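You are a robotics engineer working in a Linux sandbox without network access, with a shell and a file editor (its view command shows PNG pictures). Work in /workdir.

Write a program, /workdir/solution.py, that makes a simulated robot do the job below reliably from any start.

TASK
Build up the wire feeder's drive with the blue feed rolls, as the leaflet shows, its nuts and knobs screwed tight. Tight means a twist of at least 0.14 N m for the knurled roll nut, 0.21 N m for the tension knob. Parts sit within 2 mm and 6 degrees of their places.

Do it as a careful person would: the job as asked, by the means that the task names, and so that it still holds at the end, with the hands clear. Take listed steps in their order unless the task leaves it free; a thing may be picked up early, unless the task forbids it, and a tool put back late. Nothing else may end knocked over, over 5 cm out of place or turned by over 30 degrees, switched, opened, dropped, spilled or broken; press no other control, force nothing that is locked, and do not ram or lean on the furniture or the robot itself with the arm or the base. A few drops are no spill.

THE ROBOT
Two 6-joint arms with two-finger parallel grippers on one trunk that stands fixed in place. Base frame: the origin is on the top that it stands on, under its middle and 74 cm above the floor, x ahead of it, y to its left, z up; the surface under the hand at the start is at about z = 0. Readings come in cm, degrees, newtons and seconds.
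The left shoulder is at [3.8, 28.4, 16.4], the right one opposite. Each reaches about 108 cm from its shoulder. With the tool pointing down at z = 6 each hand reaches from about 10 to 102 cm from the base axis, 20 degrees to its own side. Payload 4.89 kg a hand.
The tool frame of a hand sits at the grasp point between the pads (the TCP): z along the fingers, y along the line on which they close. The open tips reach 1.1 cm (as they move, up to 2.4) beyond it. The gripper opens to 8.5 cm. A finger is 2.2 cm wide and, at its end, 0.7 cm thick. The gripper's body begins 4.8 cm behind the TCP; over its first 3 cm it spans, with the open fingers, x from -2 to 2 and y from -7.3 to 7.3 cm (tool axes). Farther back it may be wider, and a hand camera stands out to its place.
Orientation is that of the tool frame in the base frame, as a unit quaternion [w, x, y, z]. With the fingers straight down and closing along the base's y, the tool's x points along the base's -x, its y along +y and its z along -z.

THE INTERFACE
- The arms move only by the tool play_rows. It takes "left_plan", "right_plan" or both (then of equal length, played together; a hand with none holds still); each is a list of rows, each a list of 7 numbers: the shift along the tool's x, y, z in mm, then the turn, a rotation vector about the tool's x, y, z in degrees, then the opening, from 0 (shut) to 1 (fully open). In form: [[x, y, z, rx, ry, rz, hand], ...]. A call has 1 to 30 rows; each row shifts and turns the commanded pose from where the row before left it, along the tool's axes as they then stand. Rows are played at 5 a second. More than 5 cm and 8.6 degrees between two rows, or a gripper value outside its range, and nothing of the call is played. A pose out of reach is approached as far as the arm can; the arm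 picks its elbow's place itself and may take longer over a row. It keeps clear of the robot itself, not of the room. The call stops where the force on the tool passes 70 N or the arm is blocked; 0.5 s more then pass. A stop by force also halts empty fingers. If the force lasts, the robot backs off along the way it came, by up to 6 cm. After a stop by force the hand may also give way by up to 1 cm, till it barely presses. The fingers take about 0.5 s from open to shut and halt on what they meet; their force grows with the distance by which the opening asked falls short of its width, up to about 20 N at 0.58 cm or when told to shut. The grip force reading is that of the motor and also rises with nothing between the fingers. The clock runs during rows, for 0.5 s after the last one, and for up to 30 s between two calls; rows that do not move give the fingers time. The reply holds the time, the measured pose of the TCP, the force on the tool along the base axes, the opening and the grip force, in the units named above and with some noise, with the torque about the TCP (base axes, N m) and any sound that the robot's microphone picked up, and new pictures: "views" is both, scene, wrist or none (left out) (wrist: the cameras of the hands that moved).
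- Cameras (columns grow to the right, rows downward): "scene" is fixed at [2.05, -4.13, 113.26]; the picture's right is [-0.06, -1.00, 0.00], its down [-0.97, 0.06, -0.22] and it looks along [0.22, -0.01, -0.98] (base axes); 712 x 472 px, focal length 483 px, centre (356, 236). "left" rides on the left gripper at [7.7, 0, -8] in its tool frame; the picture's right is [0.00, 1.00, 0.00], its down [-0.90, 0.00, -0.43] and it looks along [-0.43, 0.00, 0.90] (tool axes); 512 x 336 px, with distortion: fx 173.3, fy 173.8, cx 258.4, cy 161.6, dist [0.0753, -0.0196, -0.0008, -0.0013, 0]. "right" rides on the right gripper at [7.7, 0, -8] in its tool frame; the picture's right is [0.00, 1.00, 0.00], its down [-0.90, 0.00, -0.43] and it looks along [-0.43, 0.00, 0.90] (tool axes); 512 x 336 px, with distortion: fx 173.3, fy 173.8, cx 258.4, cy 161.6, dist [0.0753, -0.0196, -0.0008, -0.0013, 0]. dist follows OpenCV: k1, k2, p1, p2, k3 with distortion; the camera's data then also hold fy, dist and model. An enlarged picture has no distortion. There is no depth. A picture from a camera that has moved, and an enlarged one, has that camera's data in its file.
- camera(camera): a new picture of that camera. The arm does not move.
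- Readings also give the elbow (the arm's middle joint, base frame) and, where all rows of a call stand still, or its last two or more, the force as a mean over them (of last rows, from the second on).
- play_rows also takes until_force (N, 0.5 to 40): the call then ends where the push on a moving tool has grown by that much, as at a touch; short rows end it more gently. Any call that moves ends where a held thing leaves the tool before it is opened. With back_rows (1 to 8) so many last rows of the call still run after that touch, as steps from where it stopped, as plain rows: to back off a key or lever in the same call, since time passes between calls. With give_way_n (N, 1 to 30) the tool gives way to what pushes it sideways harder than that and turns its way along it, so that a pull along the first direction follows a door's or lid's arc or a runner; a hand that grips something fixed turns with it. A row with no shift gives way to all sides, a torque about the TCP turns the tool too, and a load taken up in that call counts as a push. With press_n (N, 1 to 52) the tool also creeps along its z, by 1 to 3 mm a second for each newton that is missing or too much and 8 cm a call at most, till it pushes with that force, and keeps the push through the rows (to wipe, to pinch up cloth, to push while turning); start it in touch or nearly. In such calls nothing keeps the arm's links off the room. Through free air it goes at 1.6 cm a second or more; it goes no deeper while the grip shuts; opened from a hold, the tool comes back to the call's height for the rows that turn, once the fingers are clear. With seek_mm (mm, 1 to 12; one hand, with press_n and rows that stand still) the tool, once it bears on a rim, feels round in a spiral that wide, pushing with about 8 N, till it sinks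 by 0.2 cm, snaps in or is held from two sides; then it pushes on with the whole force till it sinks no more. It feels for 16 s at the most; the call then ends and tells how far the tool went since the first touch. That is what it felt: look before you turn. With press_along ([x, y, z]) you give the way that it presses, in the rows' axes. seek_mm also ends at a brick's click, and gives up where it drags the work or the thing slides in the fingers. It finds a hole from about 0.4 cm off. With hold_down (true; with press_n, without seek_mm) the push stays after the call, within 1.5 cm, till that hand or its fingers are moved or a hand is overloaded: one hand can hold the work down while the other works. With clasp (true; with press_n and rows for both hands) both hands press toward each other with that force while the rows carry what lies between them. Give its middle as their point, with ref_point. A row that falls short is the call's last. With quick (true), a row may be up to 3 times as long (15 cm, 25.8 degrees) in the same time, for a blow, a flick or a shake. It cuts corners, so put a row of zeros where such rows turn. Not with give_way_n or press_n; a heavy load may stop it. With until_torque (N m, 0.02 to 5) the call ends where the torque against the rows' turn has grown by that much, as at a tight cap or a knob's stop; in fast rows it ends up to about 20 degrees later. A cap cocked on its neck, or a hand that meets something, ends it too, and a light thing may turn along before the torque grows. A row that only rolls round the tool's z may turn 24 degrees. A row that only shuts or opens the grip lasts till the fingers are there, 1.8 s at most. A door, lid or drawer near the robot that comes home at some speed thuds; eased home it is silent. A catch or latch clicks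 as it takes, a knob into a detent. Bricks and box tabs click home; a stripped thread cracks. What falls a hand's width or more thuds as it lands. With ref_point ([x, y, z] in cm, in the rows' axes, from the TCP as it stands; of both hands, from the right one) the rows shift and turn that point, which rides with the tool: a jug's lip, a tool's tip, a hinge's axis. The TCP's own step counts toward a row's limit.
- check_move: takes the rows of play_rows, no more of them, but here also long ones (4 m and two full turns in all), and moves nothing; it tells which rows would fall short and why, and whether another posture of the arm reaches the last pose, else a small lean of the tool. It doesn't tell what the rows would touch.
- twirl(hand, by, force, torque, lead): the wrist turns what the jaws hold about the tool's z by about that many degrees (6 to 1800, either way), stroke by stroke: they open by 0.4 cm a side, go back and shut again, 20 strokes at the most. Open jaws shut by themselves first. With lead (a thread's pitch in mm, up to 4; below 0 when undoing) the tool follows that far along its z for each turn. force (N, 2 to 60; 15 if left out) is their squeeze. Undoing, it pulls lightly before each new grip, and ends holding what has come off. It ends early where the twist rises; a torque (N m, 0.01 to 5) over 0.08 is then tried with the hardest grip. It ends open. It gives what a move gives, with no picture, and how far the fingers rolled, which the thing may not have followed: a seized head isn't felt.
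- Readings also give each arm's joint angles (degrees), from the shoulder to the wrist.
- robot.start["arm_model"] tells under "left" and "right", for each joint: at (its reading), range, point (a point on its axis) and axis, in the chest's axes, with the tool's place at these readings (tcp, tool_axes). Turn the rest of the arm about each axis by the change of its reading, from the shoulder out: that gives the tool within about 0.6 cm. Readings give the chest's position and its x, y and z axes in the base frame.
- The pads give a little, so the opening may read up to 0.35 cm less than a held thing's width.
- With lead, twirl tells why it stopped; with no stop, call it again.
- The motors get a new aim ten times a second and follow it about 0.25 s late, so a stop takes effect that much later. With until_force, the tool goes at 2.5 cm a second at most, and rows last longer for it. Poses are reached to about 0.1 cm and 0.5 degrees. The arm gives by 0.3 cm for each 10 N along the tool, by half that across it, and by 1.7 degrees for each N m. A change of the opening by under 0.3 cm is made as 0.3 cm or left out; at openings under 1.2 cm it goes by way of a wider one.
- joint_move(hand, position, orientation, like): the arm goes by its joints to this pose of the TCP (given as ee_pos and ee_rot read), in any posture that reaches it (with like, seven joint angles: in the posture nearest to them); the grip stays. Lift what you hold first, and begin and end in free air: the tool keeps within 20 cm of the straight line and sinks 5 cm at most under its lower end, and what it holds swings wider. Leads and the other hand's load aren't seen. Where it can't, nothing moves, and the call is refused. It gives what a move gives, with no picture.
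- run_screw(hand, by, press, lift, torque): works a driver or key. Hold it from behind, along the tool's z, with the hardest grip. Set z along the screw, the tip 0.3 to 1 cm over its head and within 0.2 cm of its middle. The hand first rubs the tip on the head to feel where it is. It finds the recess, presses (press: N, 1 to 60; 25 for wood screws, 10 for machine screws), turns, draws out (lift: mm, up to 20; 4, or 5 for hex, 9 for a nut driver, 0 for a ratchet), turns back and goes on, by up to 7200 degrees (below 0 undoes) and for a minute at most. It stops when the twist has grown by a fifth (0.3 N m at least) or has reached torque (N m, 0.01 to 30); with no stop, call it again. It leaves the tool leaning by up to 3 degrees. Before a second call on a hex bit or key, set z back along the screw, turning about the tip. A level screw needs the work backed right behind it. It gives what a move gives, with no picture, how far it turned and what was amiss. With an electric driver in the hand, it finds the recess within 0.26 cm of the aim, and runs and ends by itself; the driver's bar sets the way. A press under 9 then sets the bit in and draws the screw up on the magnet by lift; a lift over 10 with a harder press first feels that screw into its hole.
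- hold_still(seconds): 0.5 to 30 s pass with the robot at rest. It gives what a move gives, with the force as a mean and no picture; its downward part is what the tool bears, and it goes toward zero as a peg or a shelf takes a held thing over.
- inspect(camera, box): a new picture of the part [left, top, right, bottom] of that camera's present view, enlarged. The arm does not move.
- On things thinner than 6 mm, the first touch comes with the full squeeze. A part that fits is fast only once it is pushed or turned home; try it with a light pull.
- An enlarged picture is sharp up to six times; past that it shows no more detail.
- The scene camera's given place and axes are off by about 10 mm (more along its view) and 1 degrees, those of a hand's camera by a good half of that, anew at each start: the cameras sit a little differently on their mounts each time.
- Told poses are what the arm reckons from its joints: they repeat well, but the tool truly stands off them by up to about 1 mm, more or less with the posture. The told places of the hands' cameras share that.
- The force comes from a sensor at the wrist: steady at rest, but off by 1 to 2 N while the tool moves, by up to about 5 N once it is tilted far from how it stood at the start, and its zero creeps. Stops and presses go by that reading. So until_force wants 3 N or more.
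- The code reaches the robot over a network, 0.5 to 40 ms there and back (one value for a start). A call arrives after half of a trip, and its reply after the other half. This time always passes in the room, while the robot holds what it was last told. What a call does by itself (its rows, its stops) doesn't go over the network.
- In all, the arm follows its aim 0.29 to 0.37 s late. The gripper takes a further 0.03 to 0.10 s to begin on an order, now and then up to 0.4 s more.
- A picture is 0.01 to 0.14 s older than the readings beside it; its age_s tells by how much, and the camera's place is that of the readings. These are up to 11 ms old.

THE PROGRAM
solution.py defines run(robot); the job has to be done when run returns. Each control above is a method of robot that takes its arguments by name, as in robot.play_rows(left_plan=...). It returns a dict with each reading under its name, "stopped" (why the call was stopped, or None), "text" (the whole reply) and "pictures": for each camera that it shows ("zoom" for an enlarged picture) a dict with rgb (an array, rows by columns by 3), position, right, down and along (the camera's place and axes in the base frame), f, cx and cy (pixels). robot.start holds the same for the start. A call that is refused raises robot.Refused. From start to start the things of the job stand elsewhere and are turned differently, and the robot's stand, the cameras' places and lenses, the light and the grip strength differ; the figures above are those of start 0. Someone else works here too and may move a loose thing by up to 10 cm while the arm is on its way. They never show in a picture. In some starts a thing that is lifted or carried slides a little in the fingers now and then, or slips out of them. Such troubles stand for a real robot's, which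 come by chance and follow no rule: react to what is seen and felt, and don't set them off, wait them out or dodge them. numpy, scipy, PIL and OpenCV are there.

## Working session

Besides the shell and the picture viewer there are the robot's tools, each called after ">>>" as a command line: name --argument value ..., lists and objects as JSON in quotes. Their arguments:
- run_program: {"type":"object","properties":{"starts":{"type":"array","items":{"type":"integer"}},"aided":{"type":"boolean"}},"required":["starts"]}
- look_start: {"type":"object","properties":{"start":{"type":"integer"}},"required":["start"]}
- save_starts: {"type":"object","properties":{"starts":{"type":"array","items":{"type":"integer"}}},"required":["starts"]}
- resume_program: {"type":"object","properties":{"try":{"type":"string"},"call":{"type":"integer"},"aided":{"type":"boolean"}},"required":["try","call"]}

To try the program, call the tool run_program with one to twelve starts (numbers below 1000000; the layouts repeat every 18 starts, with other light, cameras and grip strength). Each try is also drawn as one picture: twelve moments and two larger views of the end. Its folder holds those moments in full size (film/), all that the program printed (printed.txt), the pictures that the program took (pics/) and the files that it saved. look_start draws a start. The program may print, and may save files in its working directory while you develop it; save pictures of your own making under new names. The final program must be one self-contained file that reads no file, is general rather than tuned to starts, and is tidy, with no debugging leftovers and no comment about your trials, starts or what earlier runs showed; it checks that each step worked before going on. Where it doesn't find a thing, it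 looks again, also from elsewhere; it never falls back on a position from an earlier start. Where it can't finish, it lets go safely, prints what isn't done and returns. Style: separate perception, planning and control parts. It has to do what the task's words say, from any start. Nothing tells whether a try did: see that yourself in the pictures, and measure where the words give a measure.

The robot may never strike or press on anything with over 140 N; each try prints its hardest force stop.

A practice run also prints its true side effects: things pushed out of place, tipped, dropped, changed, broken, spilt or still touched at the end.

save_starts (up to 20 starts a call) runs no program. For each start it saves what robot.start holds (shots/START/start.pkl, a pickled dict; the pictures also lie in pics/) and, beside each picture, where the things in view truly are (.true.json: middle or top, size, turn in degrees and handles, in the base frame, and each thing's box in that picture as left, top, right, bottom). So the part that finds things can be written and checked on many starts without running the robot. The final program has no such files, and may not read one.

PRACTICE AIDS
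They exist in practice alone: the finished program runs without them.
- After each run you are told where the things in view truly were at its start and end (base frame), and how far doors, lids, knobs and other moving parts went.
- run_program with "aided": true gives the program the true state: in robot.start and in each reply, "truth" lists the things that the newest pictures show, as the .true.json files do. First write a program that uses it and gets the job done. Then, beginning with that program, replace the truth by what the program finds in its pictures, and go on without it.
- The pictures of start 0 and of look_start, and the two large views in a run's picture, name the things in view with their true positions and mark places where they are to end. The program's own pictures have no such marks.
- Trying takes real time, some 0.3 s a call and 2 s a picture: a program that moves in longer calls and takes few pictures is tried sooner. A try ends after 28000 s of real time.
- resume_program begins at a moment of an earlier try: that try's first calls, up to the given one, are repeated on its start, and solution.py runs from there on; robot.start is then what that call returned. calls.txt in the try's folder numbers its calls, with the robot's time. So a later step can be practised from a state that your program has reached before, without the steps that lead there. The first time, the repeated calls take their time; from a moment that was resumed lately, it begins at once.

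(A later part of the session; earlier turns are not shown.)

```bash
cd /workdir && cat dev/hooks.py dev/cat.py dev/ed.py dev/build.py
```

```text
import time, pickle, traceback
np.set_printoptions(precision=2, suppress=True, linewidth=220)
LOGF=open('log.txt','w'); STATE=dict(n=0,truth={},t0=time.process_time(),link=None); DUMP=[]
def log(*a):
    t=STATE['link'].readings['time_s'] if STATE['link'] else 0
    print('[c%d t%.0f cpu%.0f]'%(STATE['n'],t,time.process_time()-STATE['t0']),*a,file=LOGF,flush=True)
class Proxy:
    def __init__(s,r): s._r=r; s.start=r.start; s.Refused=r.Refused
    def __getattr__(s,k):
        f=getattr(s._r,k)
        def g(**kw):
            out=f(**kw); STATE['n']+=1
            if out.get('pictures') and 'truth' in out: STATE['truth']=out['truth']
            if k=='check_move' and 'fall short' in out['text']: log('  check:',out['text'][:170])
            if k=='play_rows':
                x=' | '.join(x for x in out['text'].split('\n') if not x.startswith(('left_','right_','chest','time_s','left joints','right joints','stopped in','truth')))
                st=out['stopped'] or ''
                if STATE.get('v'): h=[k for k in kw if k.endswith('_plan')][0][:-4]; log('     ',[k for k in kw if not k.endswith('_plan')],out[h+'ee_pos'],out[h+'contact_force'],out[h+'moment'],out[h+'finger_gap'])
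                if x or st and 'as much as was asked' not in st and 'torque grew' not in st: log('  >>',st[:130],x[:200])
            return out
        return g
def nearest(kind,p):
    T=[t for t in STATE['truth'] if kind is None or t['name']==kind.name]
    return min(T,key=lambda t:np.linalg.norm(np.array(t['centre'])-p),default=None)
def err(kind,pose):
    m=apply(pose,kind.solid.middle); t=nearest(kind,m)
    s='%s at %s tilt %.0f yaw %.1f'%(kind.name,m,tilt_of(pose),yaw_of(pose))
    if t: s+=' | true d%s tilt %s yaw %s'%(m-t['centre'],t['tilt'],t['yaw'])
    return s
def pack(v): return dict(rgb=v.rgb,told=v.told,focal=v.focal,centre=v.centre,mount=v.camera.mount,tint=v.camera.tint,block=[v.blockers[0].pose],gap=2*abs(v.blockers[0].solid.prisms[1].outline[:,1]).min(),n=STATE['n'])
def after(owner,name,fn):
    g=globals(); f=getattr(owner,name) if owner else g[name]
    def w(*a,**k):
        r=f(*a,**k); fn(r,*a,**k); return r
    setattr(owner,name,w) if owner else g.__setitem__(name,w)
def before(owner,name,fn):
    f=getattr(owner,name)
    def w(*a,**k):
        fn(*a,**k); return f(*a,**k)
    setattr(owner,name,w)
def _rec(r,view,blob,bl):
    t=nearest(None,blob.point); d=t and span(t['centre'],blob.point)
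    good=t and r[1] and t['name']==r[1].kind.name and d<2.5
    log('  rec' if good and r[0]>SURE else '  recLOW' if good else '  REC!' if r[0]>LIKELY else '  rec-',blob.colour,blob.point[:2],'%.2f'%r[0],r[1] and r[1].kind.name,(r[1].middle-t['centre'])[:2] if good else (t and (t['name'],round(d,1),t['tilt'])),'px/cm %.0f'%view.scale(blob.point))
    DUMP.append(('rec',pack(view),blob.colour,blob.point,t))
after(None,'recognise',_rec)
after(None,'calibrate',lambda r,v,ro:(log('cal',r is not None and (r[:2,3],round(yaw_of(r),2)),untwist(v[0].camera.mount)),DUMP.append(('cal',[pack(x) for x in v],ro))))
after(None,'shaft_yaw',lambda r,v,b:(log('shaft',round(r,1)),DUMP.append(('shaft',[pack(x) for x in v],b))))
after(None,'find_leaflet',lambda r,v:log('leaflet',r and r.pose[:2,3]))
after(None,'resolve',lambda r,v,k,p,fl,bl:(log('resolve %.2f'%r[0],p,err(k,r[1])),DUMP.append(('resolve',[pack(x) for x in v],k.name,p,fl,[(b.kind and b.kind.name,b.pose) for b in bl],nearest(k,p),r))))
after(None,'find_change',lambda r,v,b:(log('  change',r),DUMP.append(('change',pack(v),pack(b)))))
before(Fitter,'carry_out',lambda s,st:log('=== STEP',st.kind.name))
before(Scout,'use',lambda s,h:h is not s.hand and log('use',h.side))
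before(Hand,'take',lambda s,p,g,v:log('take',err(p.kind,p.pose),'lean %.0f'%lean_of(p.pose@g.tool),'site',p.kind.sites.index(g.site),'cost %.0f'%g.cost))
after(Hand,'take',lambda r,s,p,g,v:log('  held gap',s.gap,'F',s.reading('gripper_force'),'hold-nominal',untwist(s.load.pose@g.tool),'pictured',untwist(shift(*-apply(s.load.pose,p.solid.middle))@s.load.pictured@inverse(s.load.pose)@shift(*apply(s.load.pose,p.solid.middle)))))
after(Hand,'picture_load',lambda r,s,st,re:DUMP.append(('load',pack(r[1]),s.load.kind.name,s.pose,st,re,nearest(s.load.kind,s.pose[:3,3]))))
after(Hand,'slide',lambda r,s:log('  slide %.3f'%r,err(s.load.kind,s.pose@s.load.pose)))
before(Hand,'push_home',lambda s,t:STATE.update(v=1)); after(Hand,'push_home',lambda r,s,t:STATE.update(v=0))
after(Hand,'push_home',lambda r,s,t:log('  home',r,s.pose[:3,3]-t[:3,3],'F',s.reading('contact_force')))
after(Hand,'start_thread',lambda r,s,t,k:log('  thread',r,s.pose[:3,3]-t[:3,3],'F',s.reading('contact_force')))
after(Hand,'stroke',lambda r,s,t:r and log('  stroke stop roll %.0f'%s.roll(),'z %.2f'%s.pose[2,3]))
after(Hand,'tighten',lambda r,s,t,z:log('  tighten %.2f zero %.2f'%(r,z),'roll %.0f'%s.roll()))
before(Hand,'set_down',lambda s,g:log('set_down',g[:3,3],'tilt %.0f'%tilt_of(g),'lean %.0f'%lean_of(g@s.load.grasp.tool)))
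before(Fitter,'recover',lambda s,m,l:log('MISHAP',type(m).__name__,m,s.hand.pose[:3,3],'gap',s.hand.gap))
_bf=best_fit
def best_fit(views,solid,poses,shifts,moves,*a,**k):
    r=_bf(views,solid,poses,shifts,moves,*a,**k)
    if moves is UPRIGHT:
        kind=[x for x in KINDS if x.solid is solid][0]
        log('  confirm %.2f'%(r[0]*kind.weight),r[1][:3,3]-poses[0][:3,3],err(kind,r[1])); DUMP.append(('confirm',[pack(x) for x in views],kind.name,r[1],[(b.kind and b.kind.name,b.pose) for b in a[0]]))
    return r
_init=Link.__init__
def _i(s,r): _init(s,r); STATE['link']=s
Link.__init__=_i
def _map(r,s):
    log('MAP',[(t.kind.name.split()[0][:4]+t.kind.name.split()[-1][:4] ,*np.round(t.middle[:2]).astype(int).tolist()) for t in s.bench.loose])
after(Scout,'get_bearings',_map)
_run=run
def run(robot):
    try: _run(Proxy(robot))
    except Exception: log(traceback.format_exc()); print(traceback.format_exc()[-900:])
    log('END'); pickle.dump(DUMP,open('dump.pkl','wb'))
import glob,json,pickle,time,sys
sys.path.insert(0,'/workdir/dev')
exec('\n'.join(open(f).read() for f in sorted(glob.glob('/workdir/src/[a-z]_*.py'))))
from mont import montage
from PIL import Image
np.set_printoptions(precision=2, suppress=True, linewidth=200)
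def load(f):
    d=json.load(open(f[:-4]+'.json')); d['rgb']=np.array(Image.open(f).convert('RGB')); return d
def overlay(v,items,k=1,blockers=()):
    im=cv2.resize(v.rgb,None,fx=k,fy=k,interpolation=cv2.INTER_CUBIC)
    for s,T in items:
        P,N=v.edges(s,T,blockers)
        for u in v.project(apply(T,P)): 
            x,y=np.round((u+.5)*k-.5).astype(int); im[y:y+1+(k>1),x:x+1+(k>1)]=(255,0,255)
    return im
def toolof(v):
    C=np.eye(4); C[:3,:3]=CAMERA_AXES.T; C[:3,3]=CAMERA_PLACE
    return v.told@inverse(C)
def survey(s):
    V=[]
    for half in (0,1):
        cam=Camera(); W=[View(load(f),cam) for f in sorted(glob.glob(f'runs/008_start{s}/pics/*zoom.png'))[5*half:5*half+5]]
        cam.tint=bench_tint(W); V+=W
    for v in V: v.blockers=[Thing(fingers(FULL_GAP),toolof(v))]
    return V
from truth import truth
def unpack(d):
    cam=Camera(); cam.mount=d['mount']; cam.tint=d['tint']; v=View.__new__(View)
    v.rgb,v.camera,v.focal,v.centre,v.told=d['rgb'],cam,d['focal'],d['centre'],d['told']; v.size=np.array(v.rgb.shape[1::-1])
    v.blockers=[Thing(fingers(round(d['gap'],1)),p) for p in d['block']]; v.n=d['n']; return v
def dump(run): return pickle.load(open(glob.glob(f'/workdir/runs/{run}*')[0]+'/dump.pkl','rb'))
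KN={k.name:k for k in KINDS}
def things(bl): return [Thing(KN[n].solid,p,KN[n]) if n else Thing(BASE,p) for n,p in bl]
def sub(p,a,b,n=1):
    p='/workdir/src/'+p; s=open(p).read(); assert s.count(a)>=1,(p,a); open(p,'w').write(s.replace(a,b) if n==0 else s.replace(a,b,n))
def between(p,a,b,new):
    p='/workdir/src/'+p; s=open(p).read(); i=s.index(a); j=s.index(b,i) if b else len(s); open(p,'w').write(s[:i]+new+s[j:])
A,B,C,D,E,F,G='a_geometry.py b_models.py c_perception.py d_finding.py e_planning.py f_control.py g_job.py'.split()
import glob,sys
s=''.join(open(f).read() for f in sorted(glob.glob('/workdir/src/[a-z]_*.py')))
for x in sys.argv[1:]: s+='\n\n'+open('/workdir/dev/'+x+'.py').read()
compile(s,'solution.py','exec'); open('/workdir/solution.py','w').write(s); print(s.count('\n'),'lines')
```

```bash
cd /workdir && cut -c1-230 runs/023_start1/log.txt | grep -v "  rec" | sed -n 1,200p
```

```text
[c2 t3 cpu0] use right
[c17 t19 cpu1] leaflet [61.8  17.54]
[c38 t37 cpu3] cal (array([29.1 ,  9.93]), 0.16) [-0.03 -0.04  0.01 -0.01 -0.26  0.42]
[c38 t37 cpu3] shaft -0.0
[c42 t44 cpu3]   REC! red [33.4  37.32] 0.82 red feed roll ('drive pinion', 8.0, 0) px/cm 25
[c73 t66 cpu8] use left
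[c96 t101 cpu10] cal (array([29.1 , 10.02]), -0.09) [-0.98  0.53  0.87 -0.22 -0.34  0.21]
[c121 t124 cpu13] leaflet [61.87 17.18]
[c121 t124 cpu13] MAP [('redroll', 33, 37), ('carrgear', 12, 13), ('carrgear', 19, 34), ('presarm', 43, -4), ('tensknob', 44, 46), ('blueroll', 42, 23), ('knurnut', 21, 46), ('drivpini', 37, 44), ('knurnut', 57, -13), ('presarm', 
[c121 t124 cpu13] === STEP drive pinion
[c136 t134 cpu14] take drive pinion at [37.13 44.59  1.19] tilt 0 yaw 17.3 | true d[ 0.13  0.09 -0.01] tilt 0 yaw 77.0 lean 0 site 0 cost 0
[c145 t143 cpu14]   held gap 2.11 F 34.5 hold-nominal [ 0.05 -0.   -0.03 -0.14  0.08  0.14] pictured [ 0.08 -0.05 -0.05  0.44 -0.31  0.86]
[c149 t149 cpu14]   slide 0.039 drive pinion at [26.53 10.07  9.85] tilt 0 yaw 29.9 | true d[ 0.13  0.07 -0.05] tilt 0 yaw 89.0
[c152 t151 cpu14]       ['until_force'] [26.68, 10.09, 8.48] [-0.2, 1.1, 6.1] [0.03, 0.09, 0.05] 2.09
[c153 t155 cpu14]       ['press_n'] [26.69, 10.08, 8.48] [-0.9, 1.9, 9.3] [0.01, 0.18, 0.06] 2.09
[c153 t156 cpu14]   home True [0.02 0.02 0.02] F [-0.9, 1.9, 9.3]
[c168 t166 cpu15]   confirm 0.75 [ 0.01 -0.01 -0.01] drive pinion at [26.64 10.01  6.17] tilt 0 yaw 21.3 | true d[ 0.14  0.01 -0.03] tilt 0 yaw 81.0
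[c168 t166 cpu15] === STEP carrier gear
[c172 t169 cpu16] take carrier gear at [12.28 13.42  1.31] tilt 0 yaw 1.6 | true d[0.08 0.02 0.01] tilt 0 yaw -163.0 lean 0 site 0 cost 0
[c181 t179 cpu16]   held gap 2.11 F 33.6 hold-nominal [-0.   -0.01 -0.03 -0.24  0.27 -0.03] pictured [ 0.14  0.   -0.23 -0.13 -0.62  0.17]
[c185 t183 cpu16]   slide 0.045 carrier gear at [29.15 13.44 10.78] tilt 0 yaw -3.9 | true d[ 0.05  0.04 -0.02] tilt 0 yaw -169.0
[c188 t185 cpu16]       ['until_force'] [29.07, 13.38, 8.85] [0.1, 0.0, 0.8] [0.0, 0.03, 0.03] 2.11
[c189 t190 cpu16]       ['press_n'] [29.07, 13.38, 8.85] [-1.7, 1.5, 8.9] [0.01, 0.09, 0.03] 2.11
[c189 t191 cpu16]   home True [-0.04 -0.05  0.03] F [-1.7, 1.5, 8.9]
[c204 t202 cpu16]   confirm 0.75 [0.04 0.   0.07] carrier gear at [29.14 13.42  6.38] tilt 0 yaw -124.2 | true d[0.14 0.02 0.08] tilt 0 yaw -169.0
[c204 t202 cpu16] === STEP carrier gear
[c204 t202 cpu16] use right
[c222 t229 cpu17] take carrier gear at [19.54 33.82  1.31] tilt 0 yaw 3.6 | true d[ 0.14 -0.08  0.01] tilt 0 yaw 18.0 lean 0 site 0 cost 0
[c223 t229 cpu17]   check: right hand would fall short: row 11 (row 11: the arm would meet the robot's body; short by 0.9 cm and 0.0 degrees; no clear posture reaches the last pose from here; it do
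[c224 t229 cpu17]   check: right hand would fall short: row 11 (row 11: the arm would meet the robot's body; short by 0.9 cm and 0.0 degrees; no clear posture reaches the last pose from here; it do
[c224 t229 cpu17] take carrier gear at [19.54 33.82  1.31] tilt 0 yaw 3.6 | true d[ 0.14 -0.08  0.01] tilt 0 yaw 18.0 lean 0 site 0 cost 0
[c225 t229 cpu17]   check: right hand would fall short: row 13 (row 13: the arm would meet the robot's body; short by 0.9 cm and 0.0 degrees; no clear posture reaches the last pose from here; it do
[c226 t229 cpu18]   check: right hand would fall short: row 13 (row 13: the arm would meet the robot's body; short by 0.9 cm and 0.0 degrees; no clear posture reaches the last pose from here; it do
[c226 t229 cpu18] take carrier gear at [19.54 33.82  1.31] tilt 0 yaw 3.6 | true d[ 0.14 -0.08  0.01] tilt 0 yaw 18.0 lean 0 site 0 cost 0
[c227 t229 cpu18]   check: right hand would fall short: row 15 (row 15: the arm would meet the robot's body; short by 0.5 cm and 0.0 degrees; no clear posture reaches the last pose from here; it do
[c228 t229 cpu18]   check: right hand would fall short: row 15 (row 15: the arm would meet the robot's body; short by 0.5 cm and 0.0 degrees; no clear posture reaches the last pose from here; it do
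[c228 t229 cpu18] take carrier gear at [19.54 33.82  1.31] tilt 0 yaw 3.6 | true d[ 0.14 -0.08  0.01] tilt 0 yaw 18.0 lean 0 site 0 cost 0
[c237 t241 cpu18]   held gap 2.2 F 34.2 hold-nominal [-0.03 -0.   -0.   -0.12  0.23 -0.02] pictured [ 0.12 -0.07 -0.2  -0.5  -0.37  0.47]
[c241 t246 cpu18]   slide 0.167 carrier gear at [29.12  6.59 10.97] tilt 0 yaw 2.1 | true d[ 0.02 -0.11 -0.03] tilt 0 yaw 17.0
[c241 t246 cpu18] MISHAP Mishap it has slid in the fingers [29.11  6.57 13.51] gap 2.2
[c242 t247 cpu18] set_down [12. 20.  0.] tilt 0 lean 0
[c262 t266 cpu21] resolve 0.79 [12.08 20.09  1.31] carrier gear at [12.1  20.1   1.36] tilt 1 yaw 15.1 | true d[ 0.1  -0.1   0.06] tilt 0 yaw 15.0
[c262 t266 cpu21] take carrier gear at [12.1  20.1   1.36] tilt 1 yaw 15.1 | true d[ 0.1  -0.1   0.06] tilt 0 yaw 15.0 lean 1 site 0 cost 0
[c271 t279 cpu21]   held gap 2.2 F 33.3 hold-nominal [ 0.01 -0.    0.01 -0.04 -0.04 -0.1 ] pictured [ 0.14 -0.13 -0.19  0.05  0.27  1.09]
[c275 t283 cpu22]   slide 0.047 carrier gear at [29.05  6.51 10.83] tilt 0 yaw 17.2 | true d[-0.05 -0.09  0.03] tilt 0 yaw 17.0
[c278 t285 cpu22]       ['until_force'] [29.04, 6.55, 11.31] [-2.1, 1.5, -1.2] [0.13, 0.07, -0.01] 2.2
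[c279 t288 cpu22]       ['press_n'] [29.03, 6.55, 10.3] [-3.1, 0.9, 1.6] [0.12, 0.05, 0.01] 2.2
[c280 t289 cpu22]       ['press_n', 'seek_mm'] [29.0, 6.51, 8.83] [0.3, 0.2, 1.3] [0.04, 0.04, 0.01] 2.2
[c280 t289 cpu22]   >> stopped in row 3 (right hand): it sank and bears again, or is held from two sides; the commanded pose is now the measured one the right tool went since the first touch: [-0.04, -0.03, -0.04]
[c280 t303 cpu22]   home True [-0.11 -0.03 -0.03] F [0.3, 0.2, 1.3]
[c295 t313 cpu22]   confirm 0.71 [-0.   -0.03 -0.03] carrier gear at [29.1   6.5   6.28] tilt 0 yaw 138.5 | true d[ 0.1  -0.1  -0.02] tilt 0 yaw 17.0
[c295 t313 cpu22] === STEP brass wire guide
[c300 t316 cpu23] take brass wire guide at [ 23.12 -16.61   2.  ] tilt 0 yaw 103.7 | true d[ 0.12 -0.01  0.  ] tilt 0 yaw 103.0 lean 0 site 0 cost 0
[c309 t327 cpu23]   held gap 1.21 F 34.0 hold-nominal [-0.01 -0.   -0.01 -0.07 -0.09 -0.21] pictured [-0.19 -0.09  0.24  0.24  0.94  0.12]
[c313 t332 cpu23]   slide 0.039 brass wire guide at [30.98 10.    9.08] tilt 0 yaw 90.2 | true d[-0.02 -0.1  -0.02] tilt 0 yaw 90.0
[c316 t334 cpu23]       ['until_force'] [31.04, 9.94, 9.3] [-1.7, -1.8, 7.2] [-0.07, 0.12, -0.01] 1.21
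[c317 t336 cpu23]       ['press_n'] [31.04, 9.94, 9.3] [-1.8, -2.4, 8.2] [-0.03, 0.16, 0.01] 1.21
[c317 t337 cpu23]   home True [-0.05  0.02  0.  ] F [-1.8, -2.4, 8.2]
[c332 t348 cpu23]   confirm 0.64 [ 0.03  0.03 -0.04] brass wire guide at [31.13  9.97  6.96] tilt 0 yaw 90.9 | true d[ 0.13 -0.03 -0.04] tilt 0 yaw 90.0
[c332 t348 cpu23] === STEP blue feed roll
[c337 t351 cpu24] take blue feed roll at [41.53 23.01  0.7 ] tilt 0 yaw 1.4 | true d[ 0.13 -0.09  0.  ] tilt 0 yaw -77.0 lean 0 site 0 cost 0
[c346 t362 cpu24]   held gap 3.87 F 33.7 hold-nominal [ 0.02  0.    0.08  0.09  0.07 -0.29] pictured [ 0.03 -0.11 -0.05  0.07  0.27  0.47]
[c350 t366 cpu25]   slide 0.032 blue feed roll at [29.11 13.32 10.13] tilt 0 yaw 0.1 | true d[ 0.01 -0.08 -0.07] tilt 0 yaw -78.0
[c353 t368 cpu25]       ['until_force'] [29.1, 13.36, 8.79] [0.1, -0.6, 3.2] [0.05, 0.1, 0.01] 3.87
[c354 t371 cpu25]       ['press_n'] [29.1, 13.36, 8.79] [-0.8, -2.4, 8.0] [0.07, 0.12, 0.02] 3.87
[c354 t372 cpu25]   home True [ 0.    0.01 -0.03] F [-0.8, -2.4, 8.0]
[c369 t383 cpu25]   confirm 0.64 [0.11 0.   0.03] blue feed roll at [29.2  13.33  6.93] tilt 0 yaw 2.4 | true d[ 0.1  -0.07  0.03] tilt 0 yaw -78.0
[c369 t383 cpu25] === STEP blue feed roll
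[c369 t383 cpu25] use left
[c387 t410 cpu25] take blue feed roll at [ 14.21 -25.11   0.7 ] tilt 0 yaw -3.2 | true d[ 0.11 -0.01  0.  ] tilt 0 yaw 76.0 lean 0 site 0 cost 0
[c396 t421 cpu26]   held gap 3.87 F 33.4 hold-nominal [ 0.03 -0.01  0.   -0.2  -0.43  0.35] pictured [ 0.07  0.06 -0.1  -0.01 -0.15 -0.2 ]
[c400 t426 cpu26]   slide 0.027 blue feed roll at [29.11  6.6   9.99] tilt 0 yaw -0.4 | true d[ 0.01 -0.   -0.01] tilt 0 yaw 77.0
[c403 t428 cpu26]       ['until_force'] [29.13, 6.57, 8.73] [-0.2, 1.0, 3.3] [-0.05, 0.08, 0.03] 3.87
[c404 t432 cpu26]       ['press_n'] [29.14, 6.57, 8.72] [-1.0, 1.9, 8.8] [0.0, 0.17, 0.04] 3.87
[c404 t433 cpu26]   home True [ 0.03 -0.03 -0.02] F [-1.0, 1.9, 8.8]
[c419 t444 cpu26]   confirm 0.76 [ 0.09 -0.   -0.03] blue feed roll at [29.18  6.62  6.87] tilt 0 yaw -1.2 | true d[ 0.08  0.02 -0.03] tilt 0 yaw 78.0
[c419 t444 cpu26] === STEP knurled roll nut
[c419 t444 cpu26] use right
[c438 t472 cpu27] take knurled roll nut at [ 56.8  -12.85   0.83] tilt 0 yaw 1.2 | true d[ 0.   -0.05 -0.07] tilt 0 yaw -73.0 lean 0 site 0 cost 0
[c442 t481 cpu28] MISHAP Mishap the knurled roll nut is no longer where it was [ 56.81 -12.86   6.74] gap 3.87
[c463 t494 cpu33] resolve 0.57 [ 52.98 -21.31   1.4 ] knurled roll nut at [ 52.65 -21.58   0.84] tilt 0 yaw -1.1 | true d[ 0.05 -0.08 -0.06] tilt 0 yaw -76.0
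[c463 t494 cpu33] take knurled roll nut at [ 52.65 -21.58   0.84] tilt 0 yaw -1.1 | true d[ 0.05 -0.08 -0.06] tilt 0 yaw -76.0 lean 0 site 0 cost 0
[c472 t506 cpu33]   held gap 2.6 F 33.3 hold-nominal [-0.03 -0.01  0.   -0.17  0.17 -0.07] pictured [-0.01 -0.03 -0.04  0.41 -1.   -0.42]
[c476 t512 cpu34]   slide 0.080 knurled roll nut at [29.04 13.34 10.26] tilt 0 yaw 38.8 | true d[ 0.14  0.04 -0.04] tilt 0 yaw -38.0
[c476 t512 cpu34] MISHAP Mishap it has slid in the fingers [29.07 13.34 12.12] gap 2.6
[c477 t513 cpu34] set_down [12.   20.   -0.03] tilt 0 lean 0
[c497 t534 cpu35] resolve 0.63 [11.93 19.88  0.83] knurled roll nut at [11.89 19.85  0.83] tilt 1 yaw -3.4 | true d[ 0.09 -0.05 -0.07] tilt 0 yaw -46.0
[c497 t534 cpu36] take knurled roll nut at [11.89 19.85  0.83] tilt 1 yaw -3.4 | true d[ 0.09 -0.05 -0.07] tilt 0 yaw -46.0 lean 1 site 0 cost 0
[c506 t547 cpu36]   held gap 2.53 F 34.5 hold-nominal [-0.01  0.    0.02  0.12 -0.32  0.22] pictured [ 0.03  0.07 -0.07  0.78  0.03 -0.24]
[c510 t551 cpu36]   slide 0.025 knurled roll nut at [29.08 13.33 10.29] tilt 0 yaw -6.1 | true d[ 0.08  0.03 -0.01] tilt 1 yaw -51.0
[c519 t568 cpu36]   thread True [-0.09  0.08 -0.14] F [-3.4, 4.8, -1.6]
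[c561 t672 cpu36]   stroke stop roll 105 z 11.08
[c564 t676 cpu36]   tighten 0.22 zero 0.01 roll 97
[c579 t688 cpu36]   confirm 0.62 [ 0.   -0.02  0.03] knurled roll nut at [29.09 13.31  8.59] tilt 0 yaw -10.7 | true d[ 0.09 -0.09 -0.01] tilt 0 yaw -43.0
[c579 t688 cpu36] === STEP knurled roll nut
[c579 t688 cpu36] use left
[c597 t715 cpu39] take knurled roll nut at [20.91 45.87  0.83] tilt 0 yaw 8.8 | true d[ 0.11  0.07 -0.07] tilt 0 yaw 164.0 lean 22 site 0 cost 29
[c597 t715 cpu39] take knurled roll nut at [20.91 45.87  0.83] tilt 0 yaw 8.8 | true d[ 0.11  0.07 -0.07] tilt 0 yaw 164.0 lean 22 site 0 cost 29
[c597 t715 cpu39] take knurled roll nut at [20.91 45.87  0.83] tilt 0 yaw 8.8 | true d[ 0.11  0.07 -0.07] tilt 0 yaw 164.0 lean 22 site 0 cost 29
[c606 t726 cpu39]   held gap 2.6 F 33.9 hold-nominal [ 0.02  0.   -0.02  0.07 -0.08 -0.29] pictured [ 0.08 -0.05 -0.09 -1.33  0.97  0.93]
[c606 t726 cpu39] set_down [42.   32.    0.07] tilt 0 lean 22
[c629 t746 cpu44] resolve 0.65 [42.09 32.12  0.83] knurled roll nut at [42.11 32.11  0.83] tilt 1 yaw -3.7 | true d[ 0.11  0.01 -0.07] tilt 0 yaw 150.0
[c629 t746 cpu44] take knurled roll nut at [42.11 32.11  0.83] tilt 1 yaw -3.7 | true d[ 0.11  0.01 -0.07] tilt 0 yaw 150.0 lean 1 site 0 cost 0
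[c638 t762 cpu44]   held gap 2.6 F 33.8 hold-nominal [-0.    0.01 -0.04  0.27 -0.21 -0.1 ] pictured [ 0.05 -0.04 -0.07  0.08 -1.66 -7.52]
[c642 t766 cpu44]   slide 0.057 knurled roll nut at [29.15  6.57 10.31] tilt 0 yaw -7.7 | true d[ 0.05 -0.03  0.01] tilt 0 yaw 147.0
[c651 t782 cpu44]   thread True [-0.03 -0.02 -0.15] F [0.2, -1.0, -2.2]
[c693 t888 cpu44]   stroke stop roll 99 z 11.03
[c696 t893 cpu44]   tighten 0.21 zero 0.03 roll 92
[c711 t902 cpu45]   confirm 0.72 [ 0. -0.  0.] knurled roll nut at [29.1   6.62  8.57] tilt 0 yaw 1.5 | true d[ 0.1   0.02 -0.03] tilt 0 yaw 159.0
[c711 t902 cpu45] === STEP pressure arm
[c715 t905 cpu46] take pressure arm at [43.33 -3.48  1.5 ] tilt 0 yaw -33.6 | true d[0.13 0.02 0.  ] tilt 0 yaw -34.0 lean 0 site 0 cost 8
[c724 t915 cpu46]   held gap 2.0 F 33.6 hold-nominal [ 0.03 -0.01  0.01 -0.13 -0.44 -0.32] pictured [-0.07 -0.    0.05  0.09 -0.6   0.94]
[c724 t915 cpu46] set_down [ 45.86 -11.52   0.  ] tilt 0 lean 0
[c745 t932 cpu50] resolve 0.80 [ 45.06 -13.02   1.5 ] pressure arm at [ 45.07 -13.03   1.5 ] tilt 0 yaw -30.1 | true d[ 0.17 -0.03  0.  ] tilt 0 yaw -30.0
[c745 t932 cpu51] take pressure arm at [ 45.07 -13.03   1.5 ] tilt 0 yaw -30.1 | true d[ 0.17 -0.03  0.  ] tilt 0 yaw -30.0 lean 0 site 0 cost 8
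[c754 t945 cpu51]   held gap 2.0 F 34.0 hold-nominal [ 0.   -0.    0.01 -0.19  0.08  0.26] pictured [-0.06  0.04  0.06  0.22 -0.42  0.32]
[c754 t945 cpu51] set_down [ 45.86 -11.52   0.  ] tilt 0 lean 0
[c775 t962 cpu55] resolve 0.79 [ 45.06 -12.99   1.5 ] pressure arm at [ 45.04 -13.05   1.55] tilt 0 yaw -30.3 | true d[ 0.14 -0.05  0.05] tilt 0 yaw -30.0
[c775 t962 cpu56] take pressure arm at [ 45.04 -13.05   1.55] tilt 0 yaw -30.3 | true d[ 0.14 -0.05  0.05] tilt 0 yaw -30.0 lean 0 site 0 cost 8
[c784 t974 cpu56]   held gap 2.0 F 34.1 hold-nominal [ 0.04 -0.   -0.06 -0.18 -0.09  0.12] pictured [-0.06 -0.    0.1   0.05 -0.64  1.02]
[c784 t974 cpu56] set_down [ 45.86 -11.52   0.  ] tilt 0 lean 0
[c805 t991 cpu60] resolve 0.78 [ 44.96 -12.99   1.5 ] pressure arm at [ 44.93 -13.01   1.54] tilt 0 yaw -31.0 | true d[ 0.13 -0.01  0.04] tilt 0 yaw -31.0
[c805 t991 cpu61] take pressure arm at [ 44.93 -13.01   1.54] tilt 0 yaw -31.0 | true d[ 0.13 -0.01  0.04] tilt 0 yaw -31.0 lean 0 site 0 cost 8
[c814 t1004 cpu61]   held gap 2.0 F 33.7 hold-nominal [ 0.03  0.   -0.02  0.03  0.04  0.14] pictured [-0.06  0.03  0.09  0.06 -0.53  0.47]
[c814 t1004 cpu61] set_down [ 45.86 -11.52   0.  ] tilt 0 lean 0
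[c835 t1021 cpu65] resolve 0.81 [ 44.98 -12.94   1.5 ] pressure arm at [ 44.96 -12.95   1.51] tilt 0 yaw -30.7 | true d[ 0.06 -0.05  0.01] tilt 0 yaw -31.0
[c835 t1021 cpu66] take pressure arm at [ 44.96 -12.95   1.51] tilt 0 yaw -30.7 | true d[ 0.06 -0.05  0.01] tilt 0 yaw -31.0 lean 0 site 0 cost 8
[c844 t1034 cpu66]   held gap 2.0 F 34.0 hold-nominal [ 0.03 -0.   -0.02 -0.06 -0.12 -0.11] pictured [-0.07 -0.    0.07  0.12 -0.48  0.91]
[c844 t1034 cpu66] set_down [ 45.86 -11.52   0.  ] tilt 0 lean 0
[c865 t1052 cpu70] resolve 0.80 [ 45.04 -12.97   1.5 ] pressure arm at [ 45.04 -12.98   1.51] tilt 0 yaw -30.3 | true d[0.14 0.02 0.01] tilt 0 yaw -30.0
[c865 t1052 cpu71] take pressure arm at [ 45.04 -12.98   1.51] tilt 0 yaw -30.3 | true d[0.14 0.02 0.01] tilt 0 yaw -30.0 lean 0 site 0 cost 8
[c874 t1064 cpu71]   held gap 2.0 F 33.7 hold-nominal [-0.01 -0.   -0.03 -0.09 -0.03 -0.19] pictured [-0.06  0.06  0.08  0.31 -0.43  0.07]
[c874 t1064 cpu71] set_down [ 45.86 -11.52   0.  ] tilt 0 lean 0
[c895 t1081 cpu75] resolve 0.80 [ 45.07 -12.96   1.5 ] pressure arm at [ 45.07 -12.99   1.5 ] tilt 0 yaw -29.8 | true d[0.17 0.01 0.  ] tilt 0 yaw -30.0
[c895 t1081 cpu76] take pressure arm at [ 45.07 -12.99   1.5 ] tilt 0 yaw -29.8 | true d[0.17 0.01 0.  ] tilt 0 yaw -30.0 lean 0 site 0 cost 8
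[c904 t1093 cpu76]   held gap 2.0 F 33.5 hold-nominal [ 0.02  0.01  0.01  0.11 -0.12  0.39] pictured [-0.06  0.03  0.06  0.09 -0.49  0.52]
[c904 t1093 cpu76] set_down [ 45.86 -11.52   0.  ] tilt 0 lean 0
[c925 t1110 cpu79] resolve 0.78 [ 44.96 -12.99   1.5 ] pressure arm at [ 44.95 -13.03   1.51] tilt 0 yaw -30.5 | true d[ 0.15 -0.03  0.01] tilt 0 yaw -31.0
[c925 t1110 cpu80] take pressure arm at [ 44.95 -13.03   1.51] tilt 0 yaw -30.5 | true d[ 0.15 -0.03  0.01] tilt 0 yaw -31.0 lean 0 site 0 cost 8
[c934 t1122 cpu80]   held gap 2.0 F 33.7 hold-nominal [-0.   -0.01  0.02 -0.27 -0.08  0.12] pictured [-0.05  0.03  0.05  0.58 -0.43  0.27]
[c934 t1122 cpu80] set_down [ 45.86 -11.52   0.  ] tilt 0 lean 0
[c955 t1139 cpu84] resolve 0.81 [ 45.03 -12.98   1.5 ] pressure arm at [ 45.04 -13.     1.5 ] tilt 0 yaw -30.1 | true d[0.14 0.   0.  ] tilt 0 yaw -30.0
[c955 t1139 cpu85] take pressure arm at [ 45.04 -13.     1.5 ] tilt 0 yaw -30.1 | true d[0.14 0.   0.  ] tilt 0 yaw -30.0 lean 0 site 0 cost 8
[c964 t1152 cpu85]   held gap 2.0 F 33.8 hold-nominal [-0.04  0.   -0.04  0.22 -0.31 -0.35] pictured [-0.05  0.02  0.06 -0.12 -0.56  0.76]
[c964 t1152 cpu85] set_down [ 45.86 -11.52   0.  ] tilt 0 lean 0
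[c985 t1169 cpu89] resolve 0.80 [ 45.01 -13.     1.5 ] pressure arm at [ 45.02 -13.02   1.51] tilt 0 yaw -30.1 | true d[ 0.12 -0.02  0.01] tilt 0 yaw -30.0
[c985 t1169 cpu90] take pressure arm at [ 45.02 -13.02   1.51] tilt 0 yaw -30.1 | true d[ 0.12 -0.02  0.01] tilt 0 yaw -30.0 lean 0 site 0 cost 8
[c994 t1181 cpu90]   held gap 2.0 F 34.1 hold-nominal [-0.01  0.01  0.01  0.22  0.04  0.52] pictured [-0.04  0.01  0.06 -0.04 -0.49  0.27]
[c994 t1181 cpu90] set_down [ 45.86 -11.52   0.  ] tilt 0 lean 0
[c1015 t1198 cpu94] resolve 0.78 [ 45.02 -12.94   1.5 ] pressure arm at [ 45.03 -12.97   1.53] tilt 0 yaw -30.7 | true d[0.13 0.03 0.03] tilt 0 yaw -31.0
[c1015 t1198 cpu95] take pressure arm at [ 45.03 -12.97   1.53] tilt 0 yaw -30.7 | true d[0.13 0.03 0.03] tilt 0 yaw -31.0 lean 0 site 0 cost 8
[c1024 t1210 cpu95]   held gap 2.0 F 33.5 hold-nominal [ 0.01  0.   -0.03  0.03  0.06  0.09] pictured [-0.08  0.03  0.1   0.06 -0.52  0.12]
[c1024 t1210 cpu95] set_down [ 45.86 -11.52   0.  ] tilt 0 lean 0
[c1045 t1227 cpu99] resolve 0.81 [ 45.06 -12.98   1.5 ] pressure arm at [ 45.06 -12.98   1.5 ] tilt 0 yaw -29.9 | true d[0.16 0.02 0.  ] tilt 0 yaw -30.0
[c1045 t1227 cpu99] take pressure arm at [ 45.06 -12.98   1.5 ] tilt 0 yaw -29.9 | true d[0.16 0.02 0.  ] tilt 0 yaw -30.0 lean 0 site 0 cost 8
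[c1054 t1240 cpu100]   held gap 2.0 F 34.3 hold-nominal [ 0.01 -0.    0.03 -0.12 -0.07  0.13] pictured [-0.09  0.01  0.06  0.43 -0.59  0.53]
[c1054 t1240 cpu100] set_down [ 45.86 -11.52   0.  ] tilt 0 lean 0
[c1065 t1255 cpu100] END
```

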